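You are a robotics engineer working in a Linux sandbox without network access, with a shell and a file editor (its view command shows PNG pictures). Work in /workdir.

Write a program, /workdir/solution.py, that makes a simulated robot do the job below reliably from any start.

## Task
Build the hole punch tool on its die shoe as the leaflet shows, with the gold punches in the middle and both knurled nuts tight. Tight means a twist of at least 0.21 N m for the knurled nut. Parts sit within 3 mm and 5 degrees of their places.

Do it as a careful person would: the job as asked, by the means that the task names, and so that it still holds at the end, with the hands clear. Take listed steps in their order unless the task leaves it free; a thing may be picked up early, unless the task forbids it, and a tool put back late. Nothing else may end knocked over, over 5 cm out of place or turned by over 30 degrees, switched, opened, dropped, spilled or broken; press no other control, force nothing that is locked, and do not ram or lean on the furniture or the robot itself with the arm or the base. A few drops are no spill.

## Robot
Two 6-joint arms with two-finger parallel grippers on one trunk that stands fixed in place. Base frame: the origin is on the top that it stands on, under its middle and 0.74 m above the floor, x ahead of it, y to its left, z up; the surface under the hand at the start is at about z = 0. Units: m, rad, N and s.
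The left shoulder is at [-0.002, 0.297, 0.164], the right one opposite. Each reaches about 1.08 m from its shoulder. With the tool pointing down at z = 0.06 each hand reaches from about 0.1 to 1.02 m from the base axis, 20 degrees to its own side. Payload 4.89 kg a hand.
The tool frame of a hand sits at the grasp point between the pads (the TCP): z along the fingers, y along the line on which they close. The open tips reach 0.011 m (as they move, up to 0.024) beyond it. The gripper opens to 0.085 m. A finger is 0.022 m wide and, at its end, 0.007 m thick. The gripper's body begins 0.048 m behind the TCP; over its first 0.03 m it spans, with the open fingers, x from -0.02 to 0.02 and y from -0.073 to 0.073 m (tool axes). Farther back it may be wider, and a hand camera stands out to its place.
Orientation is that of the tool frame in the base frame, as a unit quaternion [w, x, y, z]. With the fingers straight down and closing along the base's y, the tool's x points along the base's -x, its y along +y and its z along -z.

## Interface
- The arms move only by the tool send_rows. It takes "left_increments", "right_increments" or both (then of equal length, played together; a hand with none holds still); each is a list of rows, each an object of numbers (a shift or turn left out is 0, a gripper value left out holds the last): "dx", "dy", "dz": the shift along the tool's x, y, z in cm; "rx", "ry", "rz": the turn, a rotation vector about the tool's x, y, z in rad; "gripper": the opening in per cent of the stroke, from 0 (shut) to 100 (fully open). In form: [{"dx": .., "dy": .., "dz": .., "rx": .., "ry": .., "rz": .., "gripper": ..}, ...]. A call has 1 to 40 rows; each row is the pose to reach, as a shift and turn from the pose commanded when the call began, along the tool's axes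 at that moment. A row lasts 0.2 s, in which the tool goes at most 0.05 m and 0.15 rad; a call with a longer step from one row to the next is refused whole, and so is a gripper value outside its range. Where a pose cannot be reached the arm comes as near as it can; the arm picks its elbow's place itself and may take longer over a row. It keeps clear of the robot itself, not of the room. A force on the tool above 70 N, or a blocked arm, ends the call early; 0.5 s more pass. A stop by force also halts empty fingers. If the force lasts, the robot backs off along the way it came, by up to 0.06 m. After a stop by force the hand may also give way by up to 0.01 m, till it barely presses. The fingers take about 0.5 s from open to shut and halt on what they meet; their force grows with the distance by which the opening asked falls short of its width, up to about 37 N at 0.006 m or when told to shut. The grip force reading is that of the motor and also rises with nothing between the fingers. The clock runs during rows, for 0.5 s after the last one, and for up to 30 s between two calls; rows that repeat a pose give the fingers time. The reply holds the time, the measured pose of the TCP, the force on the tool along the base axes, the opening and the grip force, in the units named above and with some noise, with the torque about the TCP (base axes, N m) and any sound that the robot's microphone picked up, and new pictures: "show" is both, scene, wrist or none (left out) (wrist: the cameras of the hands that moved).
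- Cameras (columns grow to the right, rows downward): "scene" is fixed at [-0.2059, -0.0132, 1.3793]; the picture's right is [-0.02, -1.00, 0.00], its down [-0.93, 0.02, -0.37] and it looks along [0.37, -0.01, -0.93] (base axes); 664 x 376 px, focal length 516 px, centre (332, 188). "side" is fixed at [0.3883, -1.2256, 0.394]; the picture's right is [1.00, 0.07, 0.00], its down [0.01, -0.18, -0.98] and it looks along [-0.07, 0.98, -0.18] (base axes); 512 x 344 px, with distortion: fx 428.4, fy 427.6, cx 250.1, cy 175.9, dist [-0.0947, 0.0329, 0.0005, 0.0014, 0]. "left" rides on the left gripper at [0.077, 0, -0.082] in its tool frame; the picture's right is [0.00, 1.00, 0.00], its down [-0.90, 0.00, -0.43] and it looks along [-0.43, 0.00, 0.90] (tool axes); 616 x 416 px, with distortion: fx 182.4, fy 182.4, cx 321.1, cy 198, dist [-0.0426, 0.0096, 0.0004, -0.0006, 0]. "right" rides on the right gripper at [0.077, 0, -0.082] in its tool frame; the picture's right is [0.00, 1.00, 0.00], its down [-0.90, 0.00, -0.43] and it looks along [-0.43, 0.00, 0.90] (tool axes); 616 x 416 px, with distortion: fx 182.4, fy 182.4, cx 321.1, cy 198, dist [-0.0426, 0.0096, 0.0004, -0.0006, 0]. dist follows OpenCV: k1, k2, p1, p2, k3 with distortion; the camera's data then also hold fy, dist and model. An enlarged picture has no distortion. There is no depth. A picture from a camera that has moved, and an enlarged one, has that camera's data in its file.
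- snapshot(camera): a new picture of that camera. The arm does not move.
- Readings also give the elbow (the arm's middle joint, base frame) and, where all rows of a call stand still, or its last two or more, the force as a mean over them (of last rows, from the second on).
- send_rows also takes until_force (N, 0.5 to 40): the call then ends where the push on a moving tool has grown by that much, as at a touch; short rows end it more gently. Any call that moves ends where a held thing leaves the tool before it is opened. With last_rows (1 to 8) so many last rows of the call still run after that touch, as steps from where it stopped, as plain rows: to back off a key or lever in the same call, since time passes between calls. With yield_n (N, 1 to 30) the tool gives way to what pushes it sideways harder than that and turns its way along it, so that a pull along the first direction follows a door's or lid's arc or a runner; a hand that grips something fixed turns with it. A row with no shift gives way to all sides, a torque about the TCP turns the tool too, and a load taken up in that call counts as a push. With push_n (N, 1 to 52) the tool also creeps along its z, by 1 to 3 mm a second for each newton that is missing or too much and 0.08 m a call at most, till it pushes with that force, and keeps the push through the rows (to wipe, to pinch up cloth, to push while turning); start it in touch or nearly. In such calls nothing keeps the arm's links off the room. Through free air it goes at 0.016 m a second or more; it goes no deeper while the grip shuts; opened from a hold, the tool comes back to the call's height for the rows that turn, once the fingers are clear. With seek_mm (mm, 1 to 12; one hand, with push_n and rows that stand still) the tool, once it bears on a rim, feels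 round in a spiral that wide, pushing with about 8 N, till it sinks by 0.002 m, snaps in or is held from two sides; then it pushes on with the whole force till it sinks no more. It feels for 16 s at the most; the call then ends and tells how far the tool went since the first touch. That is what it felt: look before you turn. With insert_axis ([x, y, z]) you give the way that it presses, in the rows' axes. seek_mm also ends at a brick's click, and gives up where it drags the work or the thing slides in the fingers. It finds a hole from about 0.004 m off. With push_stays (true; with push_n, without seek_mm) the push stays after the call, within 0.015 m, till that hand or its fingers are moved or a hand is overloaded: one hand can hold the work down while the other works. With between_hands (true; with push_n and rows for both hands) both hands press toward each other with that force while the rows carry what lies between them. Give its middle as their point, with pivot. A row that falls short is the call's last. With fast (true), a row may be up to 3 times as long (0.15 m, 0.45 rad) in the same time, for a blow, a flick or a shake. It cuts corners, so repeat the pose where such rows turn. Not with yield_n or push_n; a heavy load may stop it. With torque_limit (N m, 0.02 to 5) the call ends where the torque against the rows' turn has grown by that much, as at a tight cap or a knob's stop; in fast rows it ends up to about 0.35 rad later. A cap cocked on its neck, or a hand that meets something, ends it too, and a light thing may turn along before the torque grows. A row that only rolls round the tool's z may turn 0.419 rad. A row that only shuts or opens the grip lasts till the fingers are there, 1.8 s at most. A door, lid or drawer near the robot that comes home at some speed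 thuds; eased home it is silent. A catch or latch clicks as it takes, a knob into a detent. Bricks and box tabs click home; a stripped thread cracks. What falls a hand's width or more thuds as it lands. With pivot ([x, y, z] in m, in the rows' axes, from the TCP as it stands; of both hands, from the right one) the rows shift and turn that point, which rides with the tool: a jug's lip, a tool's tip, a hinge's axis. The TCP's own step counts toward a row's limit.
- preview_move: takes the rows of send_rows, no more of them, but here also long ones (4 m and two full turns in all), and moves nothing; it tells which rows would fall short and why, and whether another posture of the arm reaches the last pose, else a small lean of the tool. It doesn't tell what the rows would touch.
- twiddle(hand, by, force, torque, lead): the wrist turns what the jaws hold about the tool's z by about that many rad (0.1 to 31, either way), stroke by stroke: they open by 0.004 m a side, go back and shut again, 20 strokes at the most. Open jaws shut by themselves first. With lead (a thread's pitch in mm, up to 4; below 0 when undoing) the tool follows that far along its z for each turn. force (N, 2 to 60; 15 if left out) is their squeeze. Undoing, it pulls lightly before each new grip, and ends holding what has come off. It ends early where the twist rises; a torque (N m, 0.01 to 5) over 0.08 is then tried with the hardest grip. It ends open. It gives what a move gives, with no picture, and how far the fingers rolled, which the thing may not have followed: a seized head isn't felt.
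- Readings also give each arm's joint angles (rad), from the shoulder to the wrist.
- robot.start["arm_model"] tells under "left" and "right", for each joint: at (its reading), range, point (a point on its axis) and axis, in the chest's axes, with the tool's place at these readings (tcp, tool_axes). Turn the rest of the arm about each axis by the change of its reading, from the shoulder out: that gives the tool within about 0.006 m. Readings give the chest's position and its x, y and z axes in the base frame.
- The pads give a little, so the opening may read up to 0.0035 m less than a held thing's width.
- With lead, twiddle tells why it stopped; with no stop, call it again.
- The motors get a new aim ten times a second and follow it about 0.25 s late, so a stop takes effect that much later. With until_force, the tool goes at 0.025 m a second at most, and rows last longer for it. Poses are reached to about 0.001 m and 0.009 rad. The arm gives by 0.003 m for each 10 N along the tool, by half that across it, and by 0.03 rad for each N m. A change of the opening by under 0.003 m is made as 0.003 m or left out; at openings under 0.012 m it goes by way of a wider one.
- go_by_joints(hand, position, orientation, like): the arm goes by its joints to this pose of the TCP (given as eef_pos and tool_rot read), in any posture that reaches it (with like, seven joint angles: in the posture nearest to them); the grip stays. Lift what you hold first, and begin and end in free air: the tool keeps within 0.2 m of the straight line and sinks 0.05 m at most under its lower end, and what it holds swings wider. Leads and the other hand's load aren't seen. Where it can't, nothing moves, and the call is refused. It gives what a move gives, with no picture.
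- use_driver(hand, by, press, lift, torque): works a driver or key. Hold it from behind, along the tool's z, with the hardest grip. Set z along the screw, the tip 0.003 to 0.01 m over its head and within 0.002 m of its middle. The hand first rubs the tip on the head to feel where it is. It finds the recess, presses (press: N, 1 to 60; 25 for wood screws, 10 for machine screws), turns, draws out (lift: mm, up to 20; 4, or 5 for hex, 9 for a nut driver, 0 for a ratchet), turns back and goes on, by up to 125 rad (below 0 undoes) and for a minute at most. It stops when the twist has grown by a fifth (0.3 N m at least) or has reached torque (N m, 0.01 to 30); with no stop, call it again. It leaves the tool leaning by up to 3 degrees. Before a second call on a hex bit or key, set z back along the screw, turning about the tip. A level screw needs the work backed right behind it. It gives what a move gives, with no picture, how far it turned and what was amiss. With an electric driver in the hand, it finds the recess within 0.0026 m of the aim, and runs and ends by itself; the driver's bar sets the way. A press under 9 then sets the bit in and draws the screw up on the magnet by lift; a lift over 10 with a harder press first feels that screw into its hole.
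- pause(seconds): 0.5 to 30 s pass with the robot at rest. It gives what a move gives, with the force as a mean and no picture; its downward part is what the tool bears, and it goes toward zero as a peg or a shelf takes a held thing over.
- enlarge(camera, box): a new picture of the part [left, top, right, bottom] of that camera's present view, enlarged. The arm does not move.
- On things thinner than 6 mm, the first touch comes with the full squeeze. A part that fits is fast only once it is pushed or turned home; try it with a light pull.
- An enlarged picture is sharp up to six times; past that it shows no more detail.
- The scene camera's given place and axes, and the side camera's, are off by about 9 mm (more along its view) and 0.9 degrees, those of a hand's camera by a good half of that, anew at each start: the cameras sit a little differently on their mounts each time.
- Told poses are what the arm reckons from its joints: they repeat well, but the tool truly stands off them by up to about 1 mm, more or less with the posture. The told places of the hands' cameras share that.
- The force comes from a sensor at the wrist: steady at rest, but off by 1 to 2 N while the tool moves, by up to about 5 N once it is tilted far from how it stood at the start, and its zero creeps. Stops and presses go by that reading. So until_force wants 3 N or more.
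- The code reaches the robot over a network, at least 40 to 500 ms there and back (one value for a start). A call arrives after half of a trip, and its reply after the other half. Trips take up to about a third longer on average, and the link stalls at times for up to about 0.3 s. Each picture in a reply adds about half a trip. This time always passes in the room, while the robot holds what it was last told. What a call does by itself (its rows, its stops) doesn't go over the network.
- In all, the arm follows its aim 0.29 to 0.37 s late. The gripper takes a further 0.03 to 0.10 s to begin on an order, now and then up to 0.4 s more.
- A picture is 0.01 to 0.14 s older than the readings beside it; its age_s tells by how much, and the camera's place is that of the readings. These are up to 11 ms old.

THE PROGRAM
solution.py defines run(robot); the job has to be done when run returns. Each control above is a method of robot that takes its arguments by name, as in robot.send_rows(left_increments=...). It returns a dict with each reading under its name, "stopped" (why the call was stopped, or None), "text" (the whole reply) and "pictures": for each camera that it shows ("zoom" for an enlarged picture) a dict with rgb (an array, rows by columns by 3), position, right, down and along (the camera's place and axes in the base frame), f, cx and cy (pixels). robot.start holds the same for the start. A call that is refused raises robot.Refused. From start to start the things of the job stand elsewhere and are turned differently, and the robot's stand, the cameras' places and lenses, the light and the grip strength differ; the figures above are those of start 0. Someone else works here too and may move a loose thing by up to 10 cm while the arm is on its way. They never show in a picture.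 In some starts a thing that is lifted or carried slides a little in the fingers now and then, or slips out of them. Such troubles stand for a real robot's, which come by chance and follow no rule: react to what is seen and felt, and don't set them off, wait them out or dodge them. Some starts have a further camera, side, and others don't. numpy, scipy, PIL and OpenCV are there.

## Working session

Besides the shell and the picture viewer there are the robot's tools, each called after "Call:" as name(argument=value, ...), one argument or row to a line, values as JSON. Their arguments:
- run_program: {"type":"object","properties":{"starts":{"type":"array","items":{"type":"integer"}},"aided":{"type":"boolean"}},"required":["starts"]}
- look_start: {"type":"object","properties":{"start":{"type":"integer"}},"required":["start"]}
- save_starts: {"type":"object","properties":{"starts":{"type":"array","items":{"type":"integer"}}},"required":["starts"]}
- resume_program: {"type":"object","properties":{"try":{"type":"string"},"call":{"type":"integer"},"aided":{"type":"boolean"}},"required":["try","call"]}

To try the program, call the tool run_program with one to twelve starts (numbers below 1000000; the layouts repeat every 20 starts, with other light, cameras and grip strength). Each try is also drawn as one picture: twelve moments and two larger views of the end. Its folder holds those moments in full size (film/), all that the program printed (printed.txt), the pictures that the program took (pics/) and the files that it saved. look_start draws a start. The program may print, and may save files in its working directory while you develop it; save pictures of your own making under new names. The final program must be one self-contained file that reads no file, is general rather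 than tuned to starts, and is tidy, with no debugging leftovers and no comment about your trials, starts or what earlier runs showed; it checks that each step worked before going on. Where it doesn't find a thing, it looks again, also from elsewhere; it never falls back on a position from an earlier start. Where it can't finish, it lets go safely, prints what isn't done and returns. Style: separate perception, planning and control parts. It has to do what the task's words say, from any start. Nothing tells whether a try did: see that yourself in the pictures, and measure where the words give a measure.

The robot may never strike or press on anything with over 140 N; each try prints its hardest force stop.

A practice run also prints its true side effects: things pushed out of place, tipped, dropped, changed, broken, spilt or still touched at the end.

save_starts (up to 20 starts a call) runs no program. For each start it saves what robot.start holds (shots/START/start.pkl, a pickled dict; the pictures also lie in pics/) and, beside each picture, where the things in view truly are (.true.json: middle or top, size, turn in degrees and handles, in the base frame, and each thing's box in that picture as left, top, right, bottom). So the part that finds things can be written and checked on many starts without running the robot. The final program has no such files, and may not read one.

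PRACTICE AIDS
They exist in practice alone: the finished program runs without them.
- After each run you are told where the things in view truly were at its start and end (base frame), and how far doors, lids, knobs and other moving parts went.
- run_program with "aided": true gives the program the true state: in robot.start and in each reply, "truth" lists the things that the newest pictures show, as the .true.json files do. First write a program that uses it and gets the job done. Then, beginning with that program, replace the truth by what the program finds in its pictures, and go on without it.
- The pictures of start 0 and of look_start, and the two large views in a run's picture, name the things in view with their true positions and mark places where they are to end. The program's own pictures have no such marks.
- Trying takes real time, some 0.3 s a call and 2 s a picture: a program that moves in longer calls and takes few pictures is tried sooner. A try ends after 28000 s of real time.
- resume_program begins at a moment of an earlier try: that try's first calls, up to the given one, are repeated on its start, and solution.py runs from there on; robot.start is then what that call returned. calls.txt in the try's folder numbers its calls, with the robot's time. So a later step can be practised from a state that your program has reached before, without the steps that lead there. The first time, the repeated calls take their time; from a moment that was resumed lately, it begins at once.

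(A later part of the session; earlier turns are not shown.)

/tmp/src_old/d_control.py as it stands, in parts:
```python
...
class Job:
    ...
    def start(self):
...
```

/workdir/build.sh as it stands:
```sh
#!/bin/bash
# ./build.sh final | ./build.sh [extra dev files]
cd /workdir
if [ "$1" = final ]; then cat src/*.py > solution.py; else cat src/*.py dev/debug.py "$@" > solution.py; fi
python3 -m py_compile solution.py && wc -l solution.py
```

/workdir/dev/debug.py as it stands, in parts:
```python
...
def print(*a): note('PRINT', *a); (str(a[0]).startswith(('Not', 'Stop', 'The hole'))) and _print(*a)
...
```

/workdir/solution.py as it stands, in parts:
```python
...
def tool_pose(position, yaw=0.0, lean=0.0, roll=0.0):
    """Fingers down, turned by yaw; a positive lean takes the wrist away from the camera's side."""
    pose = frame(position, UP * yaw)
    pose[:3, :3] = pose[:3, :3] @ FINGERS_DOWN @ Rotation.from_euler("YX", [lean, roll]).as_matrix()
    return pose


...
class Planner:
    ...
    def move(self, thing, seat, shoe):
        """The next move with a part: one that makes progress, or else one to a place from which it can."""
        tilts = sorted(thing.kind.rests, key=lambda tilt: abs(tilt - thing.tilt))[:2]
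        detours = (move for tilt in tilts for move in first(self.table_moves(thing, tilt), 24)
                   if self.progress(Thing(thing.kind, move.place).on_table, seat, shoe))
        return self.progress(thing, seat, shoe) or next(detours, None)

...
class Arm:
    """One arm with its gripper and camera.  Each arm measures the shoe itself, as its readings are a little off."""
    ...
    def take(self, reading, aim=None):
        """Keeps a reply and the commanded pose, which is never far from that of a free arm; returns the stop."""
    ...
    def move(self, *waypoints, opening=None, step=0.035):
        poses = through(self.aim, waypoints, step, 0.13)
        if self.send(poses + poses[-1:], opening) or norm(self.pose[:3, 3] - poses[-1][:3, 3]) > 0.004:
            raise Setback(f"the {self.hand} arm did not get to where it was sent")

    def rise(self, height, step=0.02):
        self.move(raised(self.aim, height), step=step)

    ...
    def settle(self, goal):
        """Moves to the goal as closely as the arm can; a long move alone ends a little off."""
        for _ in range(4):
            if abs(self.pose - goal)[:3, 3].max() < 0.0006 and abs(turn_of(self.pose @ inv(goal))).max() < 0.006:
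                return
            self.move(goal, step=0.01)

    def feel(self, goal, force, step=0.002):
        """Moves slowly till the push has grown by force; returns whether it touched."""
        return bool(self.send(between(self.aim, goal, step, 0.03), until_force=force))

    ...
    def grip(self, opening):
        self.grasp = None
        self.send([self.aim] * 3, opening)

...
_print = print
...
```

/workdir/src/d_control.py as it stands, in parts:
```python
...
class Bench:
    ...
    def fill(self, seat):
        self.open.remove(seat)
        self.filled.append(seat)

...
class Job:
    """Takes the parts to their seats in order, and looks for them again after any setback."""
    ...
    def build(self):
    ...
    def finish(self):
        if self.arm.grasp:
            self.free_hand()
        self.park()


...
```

```bash
cd /workdir; grep -E "INJ|PRINT|SHOVE|NO MOVE|  move |solved|gripped" runs/037_start302/notes.txt | sed 's/array//g; s/  */ /g' | cut -c1-150 | sed -n '/black punch/,$p' | head -50
```

```text
 move black punch [ 457.7 -206.3 24. ] tilt 0 yaw 0 q 0.84 | grasp [90. 0. -0.] w 14/38 | to seat [330.2 -8.7 56. ] [90. 0. -0.]
 gripped 13.9 [0. 0.1 1. ] 35.50
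INJ drop black punch at [ 439.8 -178. 164.3]
 gripped 0.0 [-0.3 -0.1 0.3] 29.00
PRINT The right black punch: dropped on purpose
 #66 solved 2 of 3 black punch [370.6 81.7 78.2] tilt 86 yaw 60 q 0.12
 #69 solved 3 of 3 black punch [ 432.1 -220.7 7.2] tilt 90 yaw -76 q 0.53
 NO MOVE black punch [ 432.1 -220.7 7.2] tilt 90 yaw -76 q 0.53
 NO MOVE black punch [ 432.1 -220.7 7.2] tilt 90 yaw -76 q 0.53
 move black punch [ 477.8 -236.2 24. ] tilt 0 yaw 0 q 0.87 | grasp [90. 0. -0.] w 14/38 | to seat [330.2 -8.7 56. ] [90. 0. -0.]
 gripped 13.9 [-0.4 0.2 0.4] 36.00
 NO MOVE black punch [ 432.1 -220.7 7.2] tilt 90 yaw -76 q 0.53
 NO MOVE black punch [ 432.1 -220.7 7.2] tilt 90 yaw -76 q 0.53
 SHOVE (([ 446.9, -255.4, 27. ]), ([ 405. , -205.7, 27. ]), ([40.2, 0. , -0. ]))
 #81 solved 2 of 3 black punch [373.5 80.9 76.1] tilt 180 yaw 179 q 0.12
 #84 solved 3 of 3 black punch [ 397.7 -177.9 6.9] tilt 89 yaw 127 q 0.62
 move black punch [ 397.7 -177.9 6.9] tilt 89 yaw 127 q 0.62 | grasp [124.5 0. -0. ] w 14/38 | to table [ 340. -160. 7.] [45. 0.6 -0. ]
 gripped 13.6 [-0.2 -0.5 0.2] 35.80
 #92 solved 2 of 3 black punch [370.3 81.4 88.2] tilt 131 yaw -119 q 0.09
 #95 solved 3 of 3 black punch [ 339.5 -160.6 7.1] tilt 90 yaw -51 q 0.71
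 move black punch [ 339.5 -160.6 7.1] tilt 90 yaw -51 q 0.71 | grasp [45.4 37.2 0. ] w 14/38 | to seat [330.2 48.3 68. ] [ 90. -53.2 -0. ]
 gripped 13.6 [ 0.2 -1.5 0.3] 35.70
 move head plate [419.3 209.3 5. ] tilt 0 yaw -103 q 0.90 | grasp [-102.9 0. -0. ] w 36/60 | to seat [330.3 20.4 81. ] [-89.7 0. -0. ]
 gripped 36.0 [ 0.5 -0.5 -0.9] 36.30
 move nut [ 116.7 -133.2 16.5] tilt 0 yaw 0 q 0.79 | grasp [90. 0. -0.] w 30/54 | to seat [330.2 -42.2 94.5] [90. 0. -0.]
 gripped 29.9 [0. 0.3 0.2] 35.10
INJ drop nut at [239.2 -81.1 145.5]
 gripped 0.0 [-0.4 -0.1 0.1] 28.30
PRINT The right nut: dropped on purpose
 #115 solved 3 of 3 nut [246.1 -51.6 8.5] tilt 180 yaw -176 q 0.58
 move nut [246.1 -51.6 8.5] tilt 180 yaw -176 q 0.58 | grasp [ 90. -37.2 -0. ] w 30/54 | to table [ 280. -200. 15.4] [45. 52.8 -0. ]
 gripped 28.7 [1.4 3.3 0.2] 35.20
 #123 solved 3 of 3 nut [ 279.1 -200.4 14.9] tilt 87 yaw -101 q 0.51
 move nut [ 279.1 -200.4 14.9] tilt 87 yaw -101 q 0.51 | grasp [46.2 0. -0. ] w 30/54 | to table [ 340. -160. 14.8] [90. -2.5 -0. ]
 gripped 29.3 [-0.3 0.3 0. ] 35.80
 #131 solved 3 of 3 nut [ 339.9 -160.2 14.8] tilt 90 yaw -0 q 0.64
 move nut [ 339.9 -160.2 14.8] tilt 90 yaw -0 q 0.64 | grasp [ 89.4 -37.2 0. ] w 30/54 | to table [ 280. -200. 16.7] [45. 52.8 0. ]
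 gripped 28.7 [ 0.5 1.6 -2.8] 35.70
 move nut [ 280. -200. 8.5] tilt 0 yaw -130 q 1.00 | grasp [90. 0. -0.] w 30/54 | to seat [330.2 -42.2 94.5] [90. 0. -0.]
 gripped 29.9 [ 0.3 -0.1 -0.1] 35.70
 move nut [156. -72.9 16.5] tilt 0 yaw 0 q 0.79 | grasp [90. 0. -0.] w 30/54 | to seat [330.2 81.8 94.5] [90. 0. -0.]
 gripped 29.9 [-0.6 0.3 0.4] 36.40
INJ drop nut at [330.2 81.8 145.9]
 gripped 0.0 [-0.6 -0.2 0.6] 28.90
PRINT The left nut: dropped on purpose
 #158 solved 2 of 3 nut [290.6 33. 12.9] tilt 39 yaw 16 q 0.00
 #165 solved 2 of 3 nut [287.7 22.2 13.1] tilt 47 yaw -18 q 0.19
PRINT Stopped: the left nut was not found
PRINT Not done: left nut
```

```bash
cd /workdir; cat > dev/exp_302.py <<'E'

def _resume(robot):
    pics = {}
    for hand in ('left', 'right'): pics.update(robot.snapshot(camera=hand)['pictures'])
    robot.start['pictures'] = pics
    robot.start.setdefault('arm_model', {h: {'point': [[0.06, 0.42 if h == 'left' else -0.42, 0.0]]} for h in ('left', 'right')})
    robot.start.setdefault('chest position', [0, 0, 0.164])
    job = Job(robot)
    for _ in range(7): job.bench.fill(job.bench.open[0])
    job.bench.open[1:] = []
    job.build(); job.finish(); print('The hole', job.bench.open)
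_run = _resume
E
./build.sh dev/exp_302.py
```

```text
1820 solution.py
```

Call:
resume_program(
  try="036_start302",
  call=263,
)

```text
start 302: the program ran to its end; ended at 855 s after 148 calls; force stops 0; side effects: none; picture: runs/038_start302/film.png
truly, at the start (base frame, m): black die plate middle [0.22, 0.132, 0.006], turned -83.0 degrees; silver guide plate middle [0.309, 0.267, 0.006], turned -85.0 degrees; blue head plate middle [0.419, 0.209, 0.005], turned -103.0 degrees; thin black punch middle [0.458, -0.206, 0.024], turned -56.0 degrees; thick gold punch middle [0.498, -0.266, 0.024], turned -56.0 degrees; thick gold punch middle [0.438, -0.176, 0.024], turned -56.0 degrees; thin black punch middle [0.478, -0.236, 0.024], turned -56.0 degrees; red die spring middle [0.202, -0.102, 0.023], turned -123.0 degrees; red die spring middle [0.163, -0.163, 0.023], turned -123.0 degrees; knurled nut middle [0.157, -0.073, 0.017], turned -123.0 degrees; knurled nut middle [0.118, -0.133, 0.017], turned -123.0 degrees; leaflet middle [0.594, 0.091, 0.133], turned -93.0 degrees; punch block middle [0.468, -0.221, 0.015], turned -56.0 degrees
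truly, at the end (base frame, m): black die plate middle [0.33, 0.02, 0.026], turned -90.0 degrees; silver guide plate middle [0.33, 0.02, 0.056], turned -90.0 degrees; blue head plate middle [0.419, 0.209, 0.005], turned -103.0 degrees; thin black punch middle [0.331, -0.008, 0.056], turned -41.0 degrees; thick gold punch middle [0.331, 0.011, 0.056], turned -56.0 degrees; thick gold punch middle [0.33, 0.03, 0.056], turned -56.0 degrees; thin black punch middle [0.331, 0.049, 0.056], turned 129.0 degrees; red die spring middle [0.331, 0.081, 0.035], turned -111.0 degrees; red die spring middle [0.33, -0.042, 0.035], turned -122.0 degrees; knurled nut middle [0.157, -0.073, 0.017], turned -123.0 degrees; knurled nut middle [0.118, -0.133, 0.017], turned -123.0 degrees; punch block middle [0.468, -0.221, 0.015], turned -56.0 degrees; leaflet middle [0.594, 0.091, 0.133], turned -93.0 degrees; parts board middle [0.161, -0.118, 0.011], turned -123.0 degrees
The hole []
```

```bash
cd /workdir; grep -E "PRINT|SHOVE|  move |gripped" runs/038_start302/notes.txt | sed 's/  */ /g' | cut -c1-150; cp -r src /tmp/src_039; ./build.sh final; awk 'length>120' solution.py; grep -n -E "open\(|pickle|truth|note\(|start [0-9]|run [0-9]" solution.py; sed -n '/# ---- the job/,$p' solution.py; sed -n '/^def pinches/,/^def grasp_pose/p' solution.py
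```

```text
 SHOVE None
 SHOVE None
 move black punch [472.1 51.1 6.9] tilt 89 yaw 1 q 0.65 | grasp [-6.2 0. -0.5] w 40/64 | to table [340. 180. 7.] [-90. 0. -0.]
 gripped 40.0 [-0.1 -0.6 -0.9] 35.60
 move black punch [340.9 179.2 7.4] tilt 91 yaw -97 q 0.77 | grasp [ 0.1 37.2 -0. ] w 14/38 | to seat [330.1 48.6 68. ] [-90. -53.9 0. ]
 gripped 13.9 [-1.8 -0.2 -0.5] 35.80
PRINT The hole []
1738 solution.py
    # ---- the job

    def carry(self, thing, seat, endwise=False):
        """Takes a part to its seat, or to a better place on the table; returns whether there was a way to."""
        move = self.planner(self.arm, thing, endwise).move(thing, seat, self.arm.shoe)
        if move is None:
            return False
        self.pick(thing, move.grasp)
        if move.seat:
            self.mount(move.place, seat)
        else:
            aside = self.set_aside(move.place)
            if aside.tilt < 0.1:
                self.bench.loose.append(aside)
        return True

    def advance(self, seat):
        """Takes one step toward filling a seat, with the part that was found last."""
        bench, kind = self.bench, seat.kind
        if bench.missing(kind) > 0:
            self.find_missing(kind)
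        things = [thing for thing in reversed(bench.loose) if thing.kind is kind]
        if not things:
            raise DeadEnd(f"the {seat.label} was not found")
        for thing, other in itertools.product(things, bench.open):
            if other.kind is kind and other.holds(thing, self.arm.shoe):
                if kind is NUT:
                    self.retighten(thing, other)
                else:
                    bench.loose.remove(thing)
                    bench.fill(other)
                return
        for attempt, thing in itertools.product((self.carry, self.shove, partial(self.carry, endwise=True)), things):
            for arm in self.arms_for(thing.middle):
                self.use(arm)
                if attempt(thing, seat):
                    return
        bench.loose = [thing for thing in bench.loose if thing not in things]
        raise Setback("the fingers can't get at it")

    def free_hand(self):
        """Puts down what the working arm holds and takes the hand up."""
        arm = self.arm
        if arm.grasp:
            arm.feel(raised(arm.aim, 0.05), 15, 0.005)
            place = self.planner(arm).put_aside(arm.grasp)
            if place is not None:
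                self.set_aside(place)
                return
            arm.feel(at_height(arm.aim, 0), 4, 0.005)
        self.let_go()

    def recover(self, kind):
        for _ in range(3):
            try:
                self.free_hand()
                self.take_stock(kind)
                return
            except Setback as setback:
                print(f"While recovering: {setback}")
                if not self.arm.grasp:
                    self.arm.unwind()

    def prepare(self):
        """Takes the arms home and surveys the table; the leaflet is measured again once the cameras are known."""
        for arm in self.arms:
            arm.move(at_height(arm.aim, max(arm.aim[2, 3], arm.home[2, 3])), arm.home, opening=STROKE)
        self.bench.leaflet = find_leaflet([arm.look() for arm in self.arms])
        for arm in self.arms:
            self.measure_shoe(self.use(arm))
            self.take_stock()
        self.bench.leaflet = find_leaflet([arm.look() for arm in self.arms])

    def build(self):
        self.prepare()
        steps = Counter()
        while self.bench.open:
            seat = self.bench.open[0]
            steps[seat] += 1
            if steps[seat] > STEPS_PER_SEAT:
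                raise DeadEnd(f"the {seat.label} could not be fitted")
            try:
                self.advance(seat)
            except Setback as setback:
                print(f"The {seat.label}: {setback}")
                self.recover(seat.kind)

    def finish(self):
        if self.arm.grasp:
            self.free_hand()
        self.park()


def run(robot):
    job = Job(robot)
    for part in (job.build, job.finish):
        try:
            part()
        except (Setback, DeadEnd, robot.Refused) as reason:
            print(f"Stopped: {reason}")
    if job.bench.open:
        print("Not done:", ", ".join(seat.label for seat in job.bench.open))
    else:
        print("The hole punch tool is built and both nuts are tight.")
def pinches(thing, endwise):
    """The ways to close the fingers on a part: the point between them, their direction and the width there.

    A slender part is apt to swing round when it is pinched end to end, so that is offered only if endwise.
    """
    kind, (along, across, axis) = thing.kind, thing.pose[:3, :3].T
    middle = apply(thing.pose, UP * (kind.grip_z + kind.height) / 2) if thing.tilt < 0.1 else thing.grip_point
    if kind.round:
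        level = unit(np.cross(UP, axis)) if np.sin(thing.tilt) > 0.05 else unit(np.cross(axis, [1.0, 0, 0]))
        ways = [(middle, apply(frame(turn=axis * spin), level), kind.size[1]) for spin in np.arange(12) * np.pi / 12]
        if not kind.slender:
            ways.append((thing.middle, axis, kind.height))
        elif endwise:
            ways += [(thing.middle + level * aside, axis, kind.height) for aside in (0, 0.005, -0.005, 0.009, -0.009)]
        elif thing.tilt > 1:
            shank = thing.pose[:3, 3] + axis * 0.007
            ways += [(shank, way, 2 * kind.boxes[1].half[0]) for _, way, _ in ways[::3]]
    else:
        ways = [(middle + along * aside * kind.size[0], across, kind.size[1]) for aside in (0, 0.15, -0.15)]
        if abs(across[2]) >= 0.6:
            ways.append((middle + np.sign(across[2]) * across * (kind.size[1] / 2 - 0.004), axis, kind.height))
    steepest = 0.6 if kind.round else 0.8
    return [(point, sign * way, width) for point, way, width in ways for sign in (1, -1) if abs(way[2]) < steepest]


def grasp_pose(point, way, width, lean, depth):
```

Call:
run_program(
  starts=[1400,1401,1402,1403,1404,1405,1406,1407,1408,1409],
)

```text
start 1400: the program ran to its end; ended at 769 s after 265 calls; force stops 0; side effects: none; picture: runs/039_start1400/film.png
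truly, at the start (base frame, m): black die plate middle [0.174, 0.135, 0.006], turned -75.0 degrees; silver guide plate middle [0.304, 0.244, 0.006], turned -110.0 degrees; blue head plate middle [0.405, 0.237, 0.005], turned -104.0 degrees; thin black punch middle [0.402, -0.221, 0.024], turned -60.0 degrees; thick gold punch middle [0.439, -0.283, 0.024], turned -60.0 degrees; thick gold punch middle [0.384, -0.19, 0.024], turned -60.0 degrees; thin black punch middle [0.42, -0.252, 0.024], turned -60.0 degrees; red die spring middle [0.244, -0.057, 0.023], turned -61.0 degrees; red die spring middle [0.279, -0.12, 0.023], turned -61.0 degrees; knurled nut middle [0.197, -0.083, 0.017], turned -61.0 degrees; knurled nut middle [0.231, -0.146, 0.017], turned -61.0 degrees; leaflet middle [0.604, 0.099, 0.133], turned -102.0 degrees; punch block middle [0.411, -0.236, 0.015], turned -60.0 degrees
truly, at the end (base frame, m): black die plate middle [0.33, 0.02, 0.026], turned -90.0 degrees; silver guide plate middle [0.33, 0.019, 0.056], turned -90.0 degrees; blue head plate middle [0.33, 0.02, 0.082], turned -90.0 degrees; thin black punch middle [0.33, -0.009, 0.056], turned -60.0 degrees; thick gold punch middle [0.33, 0.029, 0.056], turned -59.0 degrees; thick gold punch middle [0.33, 0.01, 0.056], turned -59.0 degrees; thin black punch middle [0.33, 0.048, 0.056], turned -59.0 degrees; red die spring middle [0.33, -0.042, 0.035], turned -67.0 degrees; red die spring middle [0.33, 0.082, 0.035], turned -67.0 degrees; knurled nut middle [0.33, 0.082, 0.095], turned -110.0 degrees; knurled nut middle [0.33, -0.042, 0.095], turned -81.0 degrees; punch block middle [0.411, -0.236, 0.015], turned -60.0 degrees; parts board middle [0.238, -0.101, 0.011], turned -61.0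 degrees; leaflet middle [0.604, 0.099, 0.133], turned -102.0 degrees
The hole punch tool is built and both nuts are tight.

start 1401: the program ran to its end; ended at 881 s after 391 calls; force stops 0; side effects: none; picture: runs/039_start1401/film.png
truly, at the start (base frame, m): black die plate middle [0.215, 0.185, 0.006], turned -106.0 degrees; silver guide plate middle [0.32, 0.259, 0.006], turned -99.0 degrees; blue head plate middle [0.486, 0.267, 0.005], turned -82.0 degrees; thin black punch middle [0.367, -0.165, 0.024], turned -89.0 degrees; thick gold punch middle [0.367, -0.237, 0.024], turned -89.0 degrees; thick gold punch middle [0.366, -0.129, 0.024], turned -89.0 degrees; thin black punch middle [0.367, -0.201, 0.024], turned -89.0 degrees; red die spring middle [0.244, -0.203, 0.023], turned -64.0 degrees; red die spring middle [0.276, -0.267, 0.023], turned -64.0 degrees; knurled nut middle [0.195, -0.227, 0.017], turned -64.0 degrees; knurled nut middle [0.227, -0.291, 0.017], turned -64.0 degrees; leaflet middle [0.586, -0.111, 0.133], turned -91.0 degrees
truly, at the end (base frame, m): black die plate middle [0.33, 0.02, 0.026], turned -90.0 degrees; silver guide plate middle [0.33, 0.019, 0.056], turned -90.0 degrees; blue head plate middle [0.33, 0.02, 0.082], turned -90.0 degrees; thin black punch middle [0.33, 0.048, 0.056], turned -89.0 degrees; thick gold punch middle [0.33, 0.029, 0.056], turned -89.0 degrees; thick gold punch middle [0.33, 0.01, 0.056], turned -89.0 degrees; thin black punch middle [0.33, -0.009, 0.056], turned -66.0 degrees; red die spring middle [0.33, -0.043, 0.035], turned -66.0 degrees; red die spring middle [0.33, 0.082, 0.035], turned -157.0 degrees; knurled nut middle [0.33, -0.042, 0.095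], turned -86.0 degrees; knurled nut middle [0.33, 0.082, 0.095], turned -97.0 degrees; punch block middle [0.367, -0.183, 0.015], turned -89.0 degrees; parts board middle [0.237, -0.247, 0.011], turned -64.0 degrees; leaflet middle [0.586, -0.111, 0.133], turned -91.0 degrees
The left nut: it slipped out of the fingers
The hole punch tool is built and both nuts are tight.

start 1402: the program ran to its end; ended at 762 s after 275 calls; force stops 0; side effects: none; picture: runs/039_start1402/film.png
truly, at the start (base frame, m): black die plate middle [0.22, 0.132, 0.006], turned -83.0 degrees; silver guide plate middle [0.309, 0.267, 0.006], turned -85.0 degrees; blue head plate middle [0.419, 0.209, 0.005], turned -103.0 degrees; thin black punch middle [0.458, -0.206, 0.024], turned -56.0 degrees; thick gold punch middle [0.498, -0.266, 0.024], turned -56.0 degrees; thick gold punch middle [0.438, -0.176, 0.024], turned -56.0 degrees; thin black punch middle [0.478, -0.236, 0.024], turned -56.0 degrees; red die spring middle [0.202, -0.102, 0.023], turned -123.0 degrees; red die spring middle [0.163, -0.163, 0.023], turned -123.0 degrees; knurled nut middle [0.157, -0.073, 0.017], turned -123.0 degrees; knurled nut middle [0.118, -0.133, 0.017], turned -123.0 degrees; leaflet middle [0.594, 0.091, 0.133], turned -93.0 degrees; punch block middle [0.468, -0.221, 0.015], turned -56.0 degrees
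truly, at the end (base frame, m): black die plate middle [0.33, 0.02, 0.026], turned -90.0 degrees; silver guide plate middle [0.33, 0.02, 0.056], turned -90.0 degrees; blue head plate middle [0.33, 0.02, 0.082], turned -91.0 degrees; thin black punch middle [0.329, -0.009, 0.056], turned -56.0 degrees; thick gold punch middle [0.33, 0.01, 0.056], turned -56.0 degrees; thick gold punch middle [0.329, 0.029, 0.056], turned -56.0 degrees; thin black punch middle [0.33, 0.048, 0.056], turned -56.0 degrees; red die spring middle [0.33, 0.082, 0.035], turned -122.0 degrees; red die spring middle [0.329, -0.042, 0.035], turned -122.0 degrees; knurled nut middle [0.33, -0.042, 0.095], turned -146.0 degrees; knurled nut middle [0.33, 0.082, 0.095], turned -144.0 degrees; punch block middle [0.468, -0.221, 0.015], turned -56.0 degrees; parts board middle [0.161, -0.118, 0.011], turned -123.0 degrees; leaflet middle [0.594, 0.091, 0.133], turned -93.0 degrees
The hole punch tool is built and both nuts are tight.

start 1403: the program ran to its end; ended at 807 s after 262 calls; force stops 0; side effects: none; picture: runs/039_start1403/film.png
truly, at the start (base frame, m): black die plate middle [0.188, 0.223, 0.006], turned -89.0 degrees; silver guide plate middle [0.33, 0.258, 0.006], turned -82.0 degrees; blue head plate middle [0.402, 0.229, 0.005], turned -88.0 degrees; thin black punch middle [0.387, -0.145, 0.024], turned -97.0 degrees; thick gold punch middle [0.378, -0.217, 0.024], turned -97.0 degrees; thick gold punch middle [0.392, -0.11, 0.024], turned -97.0 degrees; thin black punch middle [0.383, -0.181, 0.024], turned -97.0 degrees; red die spring middle [0.227, -0.085, 0.023], turned -56.0 degrees; red die spring middle [0.267, -0.145, 0.023], turned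 -56.0 degrees; knurled nut middle [0.183, -0.115, 0.017], turned -56.0 degrees; knurled nut middle [0.223, -0.175, 0.017], turned -56.0 degrees; leaflet middle [0.591, -0.051, 0.133], turned -85.0 degrees
truly, at the end (base frame, m): black die plate middle [0.33, 0.02, 0.026], turned -90.0 degrees; silver guide plate middle [0.33, 0.02, 0.056], turned -90.0 degrees; blue head plate middle [0.33, 0.02, 0.082], turned -90.0 degrees; thin black punch middle [0.33, 0.049, 0.056], turned -98.0 degrees; thick gold punch middle [0.33, 0.011, 0.056], turned -98.0 degrees; thick gold punch middle [0.33, 0.03, 0.056], turned -98.0 degrees; thin black punch middle [0.331, -0.009, 0.056], turned -98.0 degrees; red die spring middle [0.33, -0.042, 0.035], turned -57.0 degrees; red die spring middle [0.331, 0.082, 0.035], turned -58.0 degrees; knurled nut middle [0.33, 0.082, 0.095], turned -78.0 degrees; knurled nut middle [0.33, -0.042, 0.095], turned -79.0 degrees; punch block middle [0.384, -0.163, 0.015], turned -97.0 degrees; parts board middle [0.226, -0.13, 0.011], turned -56.0 degrees; leaflet middle [0.591, -0.051, 0.133], turned -85.0 degrees
The hole punch tool is built and both nuts are tight.

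start 1404: the program ran to its end; ended at 881 s after 364 calls; force stops 0; side effects: none; picture: runs/039_start1404/film.png
truly, at the start (base frame, m): black die plate middle [0.199, 0.26, 0.006], turned -112.0 degrees; silver guide plate middle [0.282, 0.281, 0.006], turned -90.0 degrees; blue head plate middle [0.415, 0.193, 0.005], turned -72.0 degrees; thin black punch middle [0.309, -0.229, 0.024], turned -76.0 degrees; thick gold punch middle [0.327, -0.299, 0.024], turned -76.0 degrees; thick gold punch middle [0.3, -0.194, 0.024], turned -76.0 degrees; thin black punch middle [0.318, -0.264, 0.024], turned -76.0 degrees; red die spring middle [0.191, -0.134, 0.023], turned -68.0 degrees; red die spring middle [0.218, -0.201, 0.023], turned -68.0 degrees; knurled nut middle [0.141, -0.154, 0.017], turned -68.0 degrees; knurled nut middle [0.168, -0.221, 0.017], turned -68.0 degrees; leaflet middle [0.602, -0.064, 0.133], turned -95.0 degrees
truly, at the end (base frame, m): black die plate middle [0.33, 0.02, 0.026], turned -90.0 degrees; silver guide plate middle [0.33, 0.02, 0.056], turned -90.0 degrees; blue head plate middle [0.33, 0.02, 0.082], turned -90.0 degrees; thin black punch middle [0.33, 0.048, 0.056], turned -76.0 degrees; thick gold punch middle [0.33, 0.029, 0.056], turned -75.0 degrees; thick gold punch middle [0.33, 0.01, 0.056], turned -76.0 degrees; thin black punch middle [0.33, -0.009, 0.056], turned -75.0 degrees; red die spring middle [0.329, -0.042, 0.035], turned -68.0 degrees; red die spring middle [0.33, 0.082, 0.035], turned -67.0 degrees; knurled nut middle [0.33, 0.082, 0.095], turned -91.0 degrees; knurled nut middle [0.33, -0.042, 0.095], turned -74.0 degrees; punch block middle [0.313, -0.246, 0.015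], turned -76.0 degrees; parts board middle [0.181, -0.177, 0.011], turned -68.0 degrees; leaflet middle [0.602, -0.064, 0.133], turned -95.0 degrees
The hole punch tool is built and both nuts are tight.

start 1405: the program ran to its end; ended at 791 s after 257 calls; force stops 0; side effects: none; picture: runs/039_start1405/film.png
truly, at the start (base frame, m): black die plate middle [0.215, 0.218, 0.006], turned -70.0 degrees; silver guide plate middle [0.3, 0.28, 0.006], turned -83.0 degrees; blue head plate middle [0.406, 0.301, 0.005], turned -66.0 degrees; thin black punch middle [0.309, -0.179, 0.024], turned -86.0 degrees; thick gold punch middle [0.315, -0.25, 0.024], turned -86.0 degrees; thick gold punch middle [0.306, -0.143, 0.024], turned -86.0 degrees; thin black punch middle [0.312, -0.214, 0.024], turned -86.0 degrees; red die spring middle [0.16, -0.075, 0.023], turned -64.0 degrees; red die spring middle [0.192, -0.14, 0.023], turned -64.0 degrees; knurled nut middle [0.112, -0.1, 0.017], turned -64.0 degrees; knurled nut middle [0.144, -0.164, 0.017], turned -64.0 degrees; leaflet middle [0.572, -0.029, 0.133], turned -84.0 degrees; punch block middle [0.311, -0.196, 0.015], turned -86.0 degrees
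truly, at the end (base frame, m): black die plate middle [0.33, 0.02, 0.026], turned -90.0 degrees; silver guide plate middle [0.33, 0.019, 0.056], turned -90.0 degrees; blue head plate middle [0.331, 0.02, 0.082], turned -90.0 degrees; thin black punch middle [0.33, -0.009, 0.056], turned -85.0 degrees; thick gold punch middle [0.33, 0.029, 0.056], turned -85.0 degrees; thick gold punch middle [0.33, 0.01, 0.056], turned -85.0 degrees; thin black punch middle [0.33, 0.048, 0.056], turned -85.0 degrees; red die spring middle [0.33, -0.041, 0.035], turned -67.0 degrees; red die spring middle [0.33, 0.082, 0.035], turned -67.0 degrees; knurled nut middle [0.33, -0.042, 0.095], turned -88.0 degrees; knurled nut middle [0.33, 0.082, 0.095], turned -85.0 degrees; punch block middle [0.309, -0.197, 0.015], turned -86.0 degrees; parts board middle [0.153, -0.119, 0.011], turned -64.0 degrees; leaflet middle [0.572, -0.029, 0.133], turned -84.0 degrees
The hole punch tool is built and both nuts are tight.

start 1406: the program ran to its end; ended at 752 s after 258 calls; force stops 0; side effects: none; picture: runs/039_start1406/film.png
truly, at the start (base frame, m): black die plate middle [0.145, 0.15, 0.006], turned -70.0 degrees; silver guide plate middle [0.304, 0.248, 0.006], turned -75.0 degrees; blue head plate middle [0.471, 0.27, 0.005], turned -83.0 degrees; thin black punch middle [0.423, -0.169, 0.024], turned -94.0 degrees; thick gold punch middle [0.418, -0.241, 0.024], turned -94.0 degrees; thick gold punch middle [0.425, -0.133, 0.024], turned -94.0 degrees; thin black punch middle [0.421, -0.205, 0.024], turned -94.0 degrees; red die spring middle [0.337, -0.163, 0.023], turned -95.0 degrees; red die spring middle [0.332, -0.234, 0.023], turned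 -95.0 degrees; knurled nut middle [0.284, -0.158, 0.017], turned -95.0 degrees; knurled nut middle [0.278, -0.23, 0.017], turned -95.0 degrees; leaflet middle [0.576, -0.076, 0.133], turned -87.0 degrees; punch block middle [0.422, -0.187, 0.015], turned -94.0 degrees; parts board middle [0.309, -0.197, 0.011], turned -95.0 degrees
truly, at the end (base frame, m): black die plate middle [0.33, 0.02, 0.026], turned -90.0 degrees; silver guide plate middle [0.33, 0.02, 0.056], turned -90.0 degrees; blue head plate middle [0.33, 0.02, 0.082], turned -90.0 degrees; thin black punch middle [0.33, 0.049, 0.056], turned -94.0 degrees; thick gold punch middle [0.33, 0.029, 0.056], turned -94.0 degrees; thick gold punch middle [0.33, 0.01, 0.056], turned -94.0 degrees; thin black punch middle [0.33, -0.008, 0.056], turned -94.0 degrees; red die spring middle [0.33, 0.082, 0.035], turned -95.0 degrees; red die spring middle [0.33, -0.042, 0.035], turned -95.0 degrees; knurled nut middle [0.33, 0.082, 0.095], turned -116.0 degrees; knurled nut middle [0.33, -0.042, 0.095], turned -119.0 degrees; parts board middle [0.309, -0.196, 0.011], turned -95.0 degrees; punch block middle [0.421, -0.187, 0.015], turned -94.0 degrees; leaflet middle [0.576, -0.076, 0.133], turned -87.0 degrees
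The hole punch tool is built and both nuts are tight.

start 1407: the program ran to its end; ended at 859 s after 308 calls; force stops 0; side effects: none; picture: runs/039_start1407/film.png
truly, at the start (base frame, m): black die plate middle [0.22, 0.234, 0.006], turned -98.0 degrees; silver guide plate middle [0.321, 0.26, 0.006], turned -112.0 degrees; blue head plate middle [0.453, 0.28, 0.005], turned -102.0 degrees; thin black punch middle [0.4, -0.231, 0.024], turned -71.0 degrees; thick gold punch middle [0.424, -0.299, 0.024], turned -71.0 degrees; thick gold punch middle [0.388, -0.197, 0.024], turned -71.0 degrees; thin black punch middle [0.412, -0.265, 0.024], turned -71.0 degrees; red die spring middle [0.181, -0.134, 0.023], turned -56.0 degrees; red die spring middle [0.222, -0.193, 0.023], turned -56.0 degrees; knurled nut middle [0.137, -0.164, 0.017], turned -56.0 degrees; knurled nut middle [0.177, -0.224, 0.017], turned -56.0 degrees; leaflet middle [0.617, 0.04, 0.133], turned -94.0 degrees; punch block middle [0.406, -0.248, 0.015], turned -71.0 degrees
truly, at the end (base frame, m): black die plate middle [0.33, 0.02, 0.026], turned -90.0 degrees; silver guide plate middle [0.33, 0.02, 0.056], turned -90.0 degrees; blue head plate middle [0.33, 0.02, 0.082], turned -90.0 degrees; thin black punch middle [0.33, -0.008, 0.056], turned -72.0 degrees; thick gold punch middle [0.331, 0.029, 0.056], turned -72.0 degrees; thick gold punch middle [0.331, 0.011, 0.056], turned -71.0 degrees; thin black punch middle [0.331, 0.049, 0.056], turned -71.0 degrees; red die spring middle [0.33, -0.043, 0.035], turned -56.0 degrees; red die spring middle [0.33, 0.082, 0.035], turned -56.0 degrees; knurled nut middle [0.33, 0.082, 0.095], turned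 -77.0 degrees; knurled nut middle [0.33, -0.042, 0.095], turned -65.0 degrees; punch block middle [0.406, -0.248, 0.015], turned -71.0 degrees; parts board middle [0.18, -0.178, 0.011], turned -56.0 degrees; leaflet middle [0.617, 0.04, 0.133], turned -94.0 degrees
The hole punch tool is built and both nuts are tight.

start 1408: the program ran to its end; ended at 869 s after 327 calls; force stops 0; side effects: none; picture: runs/039_start1408/film.png
truly, at the start (base frame, m): black die plate middle [0.223, 0.171, 0.006], turned -118.0 degrees; silver guide plate middle [0.332, 0.239, 0.006], turned -85.0 degrees; blue head plate middle [0.4, 0.21, 0.005], turned -87.0 degrees; thin black punch middle [0.412, -0.198, 0.024], turned -115.0 degrees; thick gold punch middle [0.382, -0.263, 0.024], turned -115.0 degrees; thick gold punch middle [0.427, -0.165, 0.024], turned -115.0 degrees; thin black punch middle [0.397, -0.231, 0.024], turned -115.0 degrees; red die spring middle [0.208, -0.17, 0.023], turned -117.0 degrees; red die spring middle [0.176, -0.234, 0.023], turned -117.0 degrees; knurled nut middle [0.16, -0.145, 0.017], turned -117.0 degrees; knurled nut middle [0.127, -0.21, 0.017], turned -117.0 degrees; leaflet middle [0.608, 0.148, 0.133], turned -107.0 degrees
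truly, at the end (base frame, m): black die plate middle [0.33, 0.02, 0.026], turned -90.0 degrees; silver guide plate middle [0.33, 0.02, 0.056], turned -90.0 degrees; blue head plate middle [0.331, 0.021, 0.082], turned -90.0 degrees; thin black punch middle [0.33, 0.048, 0.056], turned -115.0 degrees; thick gold punch middle [0.329, 0.01, 0.056], turned -115.0 degrees; thick gold punch middle [0.33, 0.029, 0.056], turned -115.0 degrees; thin black punch middle [0.33, -0.009, 0.056], turned -99.0 degrees; red die spring middle [0.33, 0.082, 0.035], turned -113.0 degrees; red die spring middle [0.329, -0.042, 0.035], turned -87.0 degrees; knurled nut middle [0.33, -0.042, 0.095], turned -139.0 degrees; knurled nut middle [0.33, 0.082, 0.095], turned -125.0 degrees; punch block middle [0.405, -0.214, 0.015], turned -115.0 degrees; parts board middle [0.169, -0.19, 0.011], turned -117.0 degrees; leaflet middle [0.608, 0.148, 0.133], turned -107.0 degrees
The left nut: it slipped out of the fingers
The hole punch tool is built and both nuts are tight.

start 1409: the program ran to its end; ended at 771 s after 311 calls; force stops 0; side effects: none; picture: runs/039_start1409/film.png
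truly, at the start (base frame, m): black die plate middle [0.153, 0.186, 0.006], turned -108.0 degrees; silver guide plate middle [0.319, 0.229, 0.006], turned -61.0 degrees; blue head plate middle [0.445, 0.264, 0.005], turned -91.0 degrees; thin black punch middle [0.426, -0.166, 0.024], turned -80.0 degrees; thick gold punch middle [0.438, -0.237, 0.024], turned -80.0 degrees; thick gold punch middle [0.42, -0.131, 0.024], turned -80.0 degrees; thin black punch middle [0.432, -0.201, 0.024], turned -80.0 degrees; red die spring middle [0.283, -0.207, 0.023], turned -91.0 degrees; red die spring middle [0.282, -0.279, 0.023], turned -91.0 degrees; knurled nut middle [0.229, -0.206, 0.017], turned -91.0 degrees; knurled nut middle [0.228, -0.278, 0.017], turned -91.0 degrees; leaflet middle [0.611, 0.105, 0.133], turned -89.0 degrees; punch block middle [0.429, -0.184, 0.015], turned -80.0 degrees
truly, at the end (base frame, m): black die plate middle [0.33, 0.02, 0.026], turned -90.0 degrees; silver guide plate middle [0.33, 0.019, 0.056], turned -90.0 degrees; blue head plate middle [0.33, 0.02, 0.082], turned -90.0 degrees; thin black punch middle [0.33, 0.048, 0.056], turned -79.0 degrees; thick gold punch middle [0.33, 0.029, 0.056], turned -80.0 degrees; thick gold punch middle [0.33, 0.01, 0.056], turned -80.0 degrees; thin black punch middle [0.329, -0.01, 0.056], turned -77.0 degrees; red die spring middle [0.329, 0.082, 0.035], turned -91.0 degrees; red die spring middle [0.33, -0.042, 0.035], turned -91.0 degrees; knurled nut middle [0.33, -0.042, 0.095], turned -112.0 degrees; knurled nut middle [0.33, 0.082, 0.095], turned -115.0 degrees; parts board middle [0.256, -0.243, 0.011], turned -91.0 degrees; punch block middle [0.429, -0.184, 0.015], turned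 -80.0 degrees; leaflet middle [0.611, 0.105, 0.133], turned -89.0 degrees
The hole punch tool is built and both nuts are tight.
```

```bash
cd /workdir; cp solution.py /tmp/final_039.py; md5sum solution.py; for s in 0 1 2 3 4 5 6 7 8 9; do echo -n "140$s: $(grep -c twiddle runs/039_start140$s/calls.txt) twiddles, last $(tail -1 runs/039_start140$s/calls.txt); "; done; cat > dev/exp_torque.py <<'E'

def _resume(robot):
    pics = {}
    for hand in ('left', 'right'): pics.update(robot.snapshot(camera=hand)['pictures'])
    robot.start['pictures'] = pics
    robot.start.setdefault('arm_model', {h: {'point': [[0.06, 0.42 if h == 'left' else -0.42, 0.0]]} for h in ('left', 'right')})
    robot.start.setdefault('chest position', [0, 0, 0.164])
    arm = Arm(robot, 'right')
    for y in (-0.042, 0.082):
        arm.move(tool_pose((0.33, y, 0.25), np.pi / 2), opening=0.054)
        arm.settle(tool_pose((0.33, y, 0.16), np.pi / 2))
        arm.feel(tool_pose((0.33, y, 0.1148), np.pi / 2), 6, 0.005)
        r = robot.twiddle(hand='right', by=2.0, torque=0.21); arm.take(r)
        _print('grip', r['right_grip_force'], 'rolled', r.get('fingers rolled'), str(r['stopped'])[-70:])
        arm.grip(0.054); arm.rise(0.1)
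    arm.move(arm.home)
_run = _resume
E
./build.sh dev/exp_torque.py
```

```text
5a662458dac28815c2884cc577affd45  solution.py
1400: 8 twiddles, last 265 769.2 s send_rows; 1401: 6 twiddles, last 391 880.9 s send_rows; 1402: 6 twiddles, last 275 761.8 s send_rows; 1403: 6 twiddles, last 262 807.0 s send_rows; 1404: 8 twiddles, last 364 880.7 s send_rows; 1405: 6 twiddles, last 257 790.8 s send_rows; 1406: 6 twiddles, last 258 751.8 s send_rows; 1407: 6 twiddles, last 308 858.5 s send_rows; 1408: 6 twiddles, last 327 869.2 s send_rows; 1409: 6 twiddles, last 311 770.7 s send_rows; 1825 solution.py
```

Call:
resume_program(
  try="039_start1404",
  call=364,
)

```text
start 1404: the program ran to its end; ended at 938 s after 19 calls; force stops 0; side effects: none; picture: runs/040_start1404/film.png
truly, at the start (base frame, m): black die plate middle [0.199, 0.26, 0.006], turned -112.0 degrees; silver guide plate middle [0.282, 0.281, 0.006], turned -90.0 degrees; blue head plate middle [0.415, 0.193, 0.005], turned -72.0 degrees; thin black punch middle [0.309, -0.229, 0.024], turned -76.0 degrees; thick gold punch middle [0.327, -0.299, 0.024], turned -76.0 degrees; thick gold punch middle [0.3, -0.194, 0.024], turned -76.0 degrees; thin black punch middle [0.318, -0.264, 0.024], turned -76.0 degrees; red die spring middle [0.191, -0.134, 0.023], turned -68.0 degrees; red die spring middle [0.218, -0.201, 0.023], turned -68.0 degrees; knurled nut middle [0.141, -0.154, 0.017], turned -68.0 degrees; knurled nut middle [0.168, -0.221, 0.017], turned -68.0 degrees; leaflet middle [0.602, -0.064, 0.133], turned -95.0 degrees
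truly, at the end (base frame, m): black die plate middle [0.33, 0.02, 0.026], turned -90.0 degrees; silver guide plate middle [0.33, 0.02, 0.056], turned -90.0 degrees; blue head plate middle [0.33, 0.02, 0.082], turned -90.0 degrees; thin black punch middle [0.33, 0.048, 0.056], turned -76.0 degrees; thick gold punch middle [0.33, 0.029, 0.056], turned -75.0 degrees; thick gold punch middle [0.33, 0.01, 0.056], turned -76.0 degrees; thin black punch middle [0.33, -0.009, 0.056], turned -75.0 degrees; red die spring middle [0.329, -0.042, 0.035], turned -68.0 degrees; red die spring middle [0.33, 0.082, 0.035], turned -67.0 degrees; knurled nut middle [0.33, 0.082, 0.095], turned -91.0 degrees; knurled nut middle [0.33, -0.042, 0.095], turned -74.0 degrees; punch block middle [0.313, -0.246, 0.015], turned -76.0 degrees; parts board middle [0.181, -0.177, 0.011], turned -68.0 degrees; leaflet middle [0.602, -0.064, 0.133], turned -95.0 degrees
grip 0.0 rolled 0.0 the twist at the wrist rose to the torque asked for
grip 0.0 rolled 0.279 the twist at the wrist rose to the torque asked for
```

```bash
cd /workdir; ./build.sh final; md5sum solution.py /tmp/final_039.py
```

```text
1738 solution.py
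5a662458dac28815c2884cc577affd45  solution.py
5a662458dac28815c2884cc577affd45  /tmp/final_039.py
```

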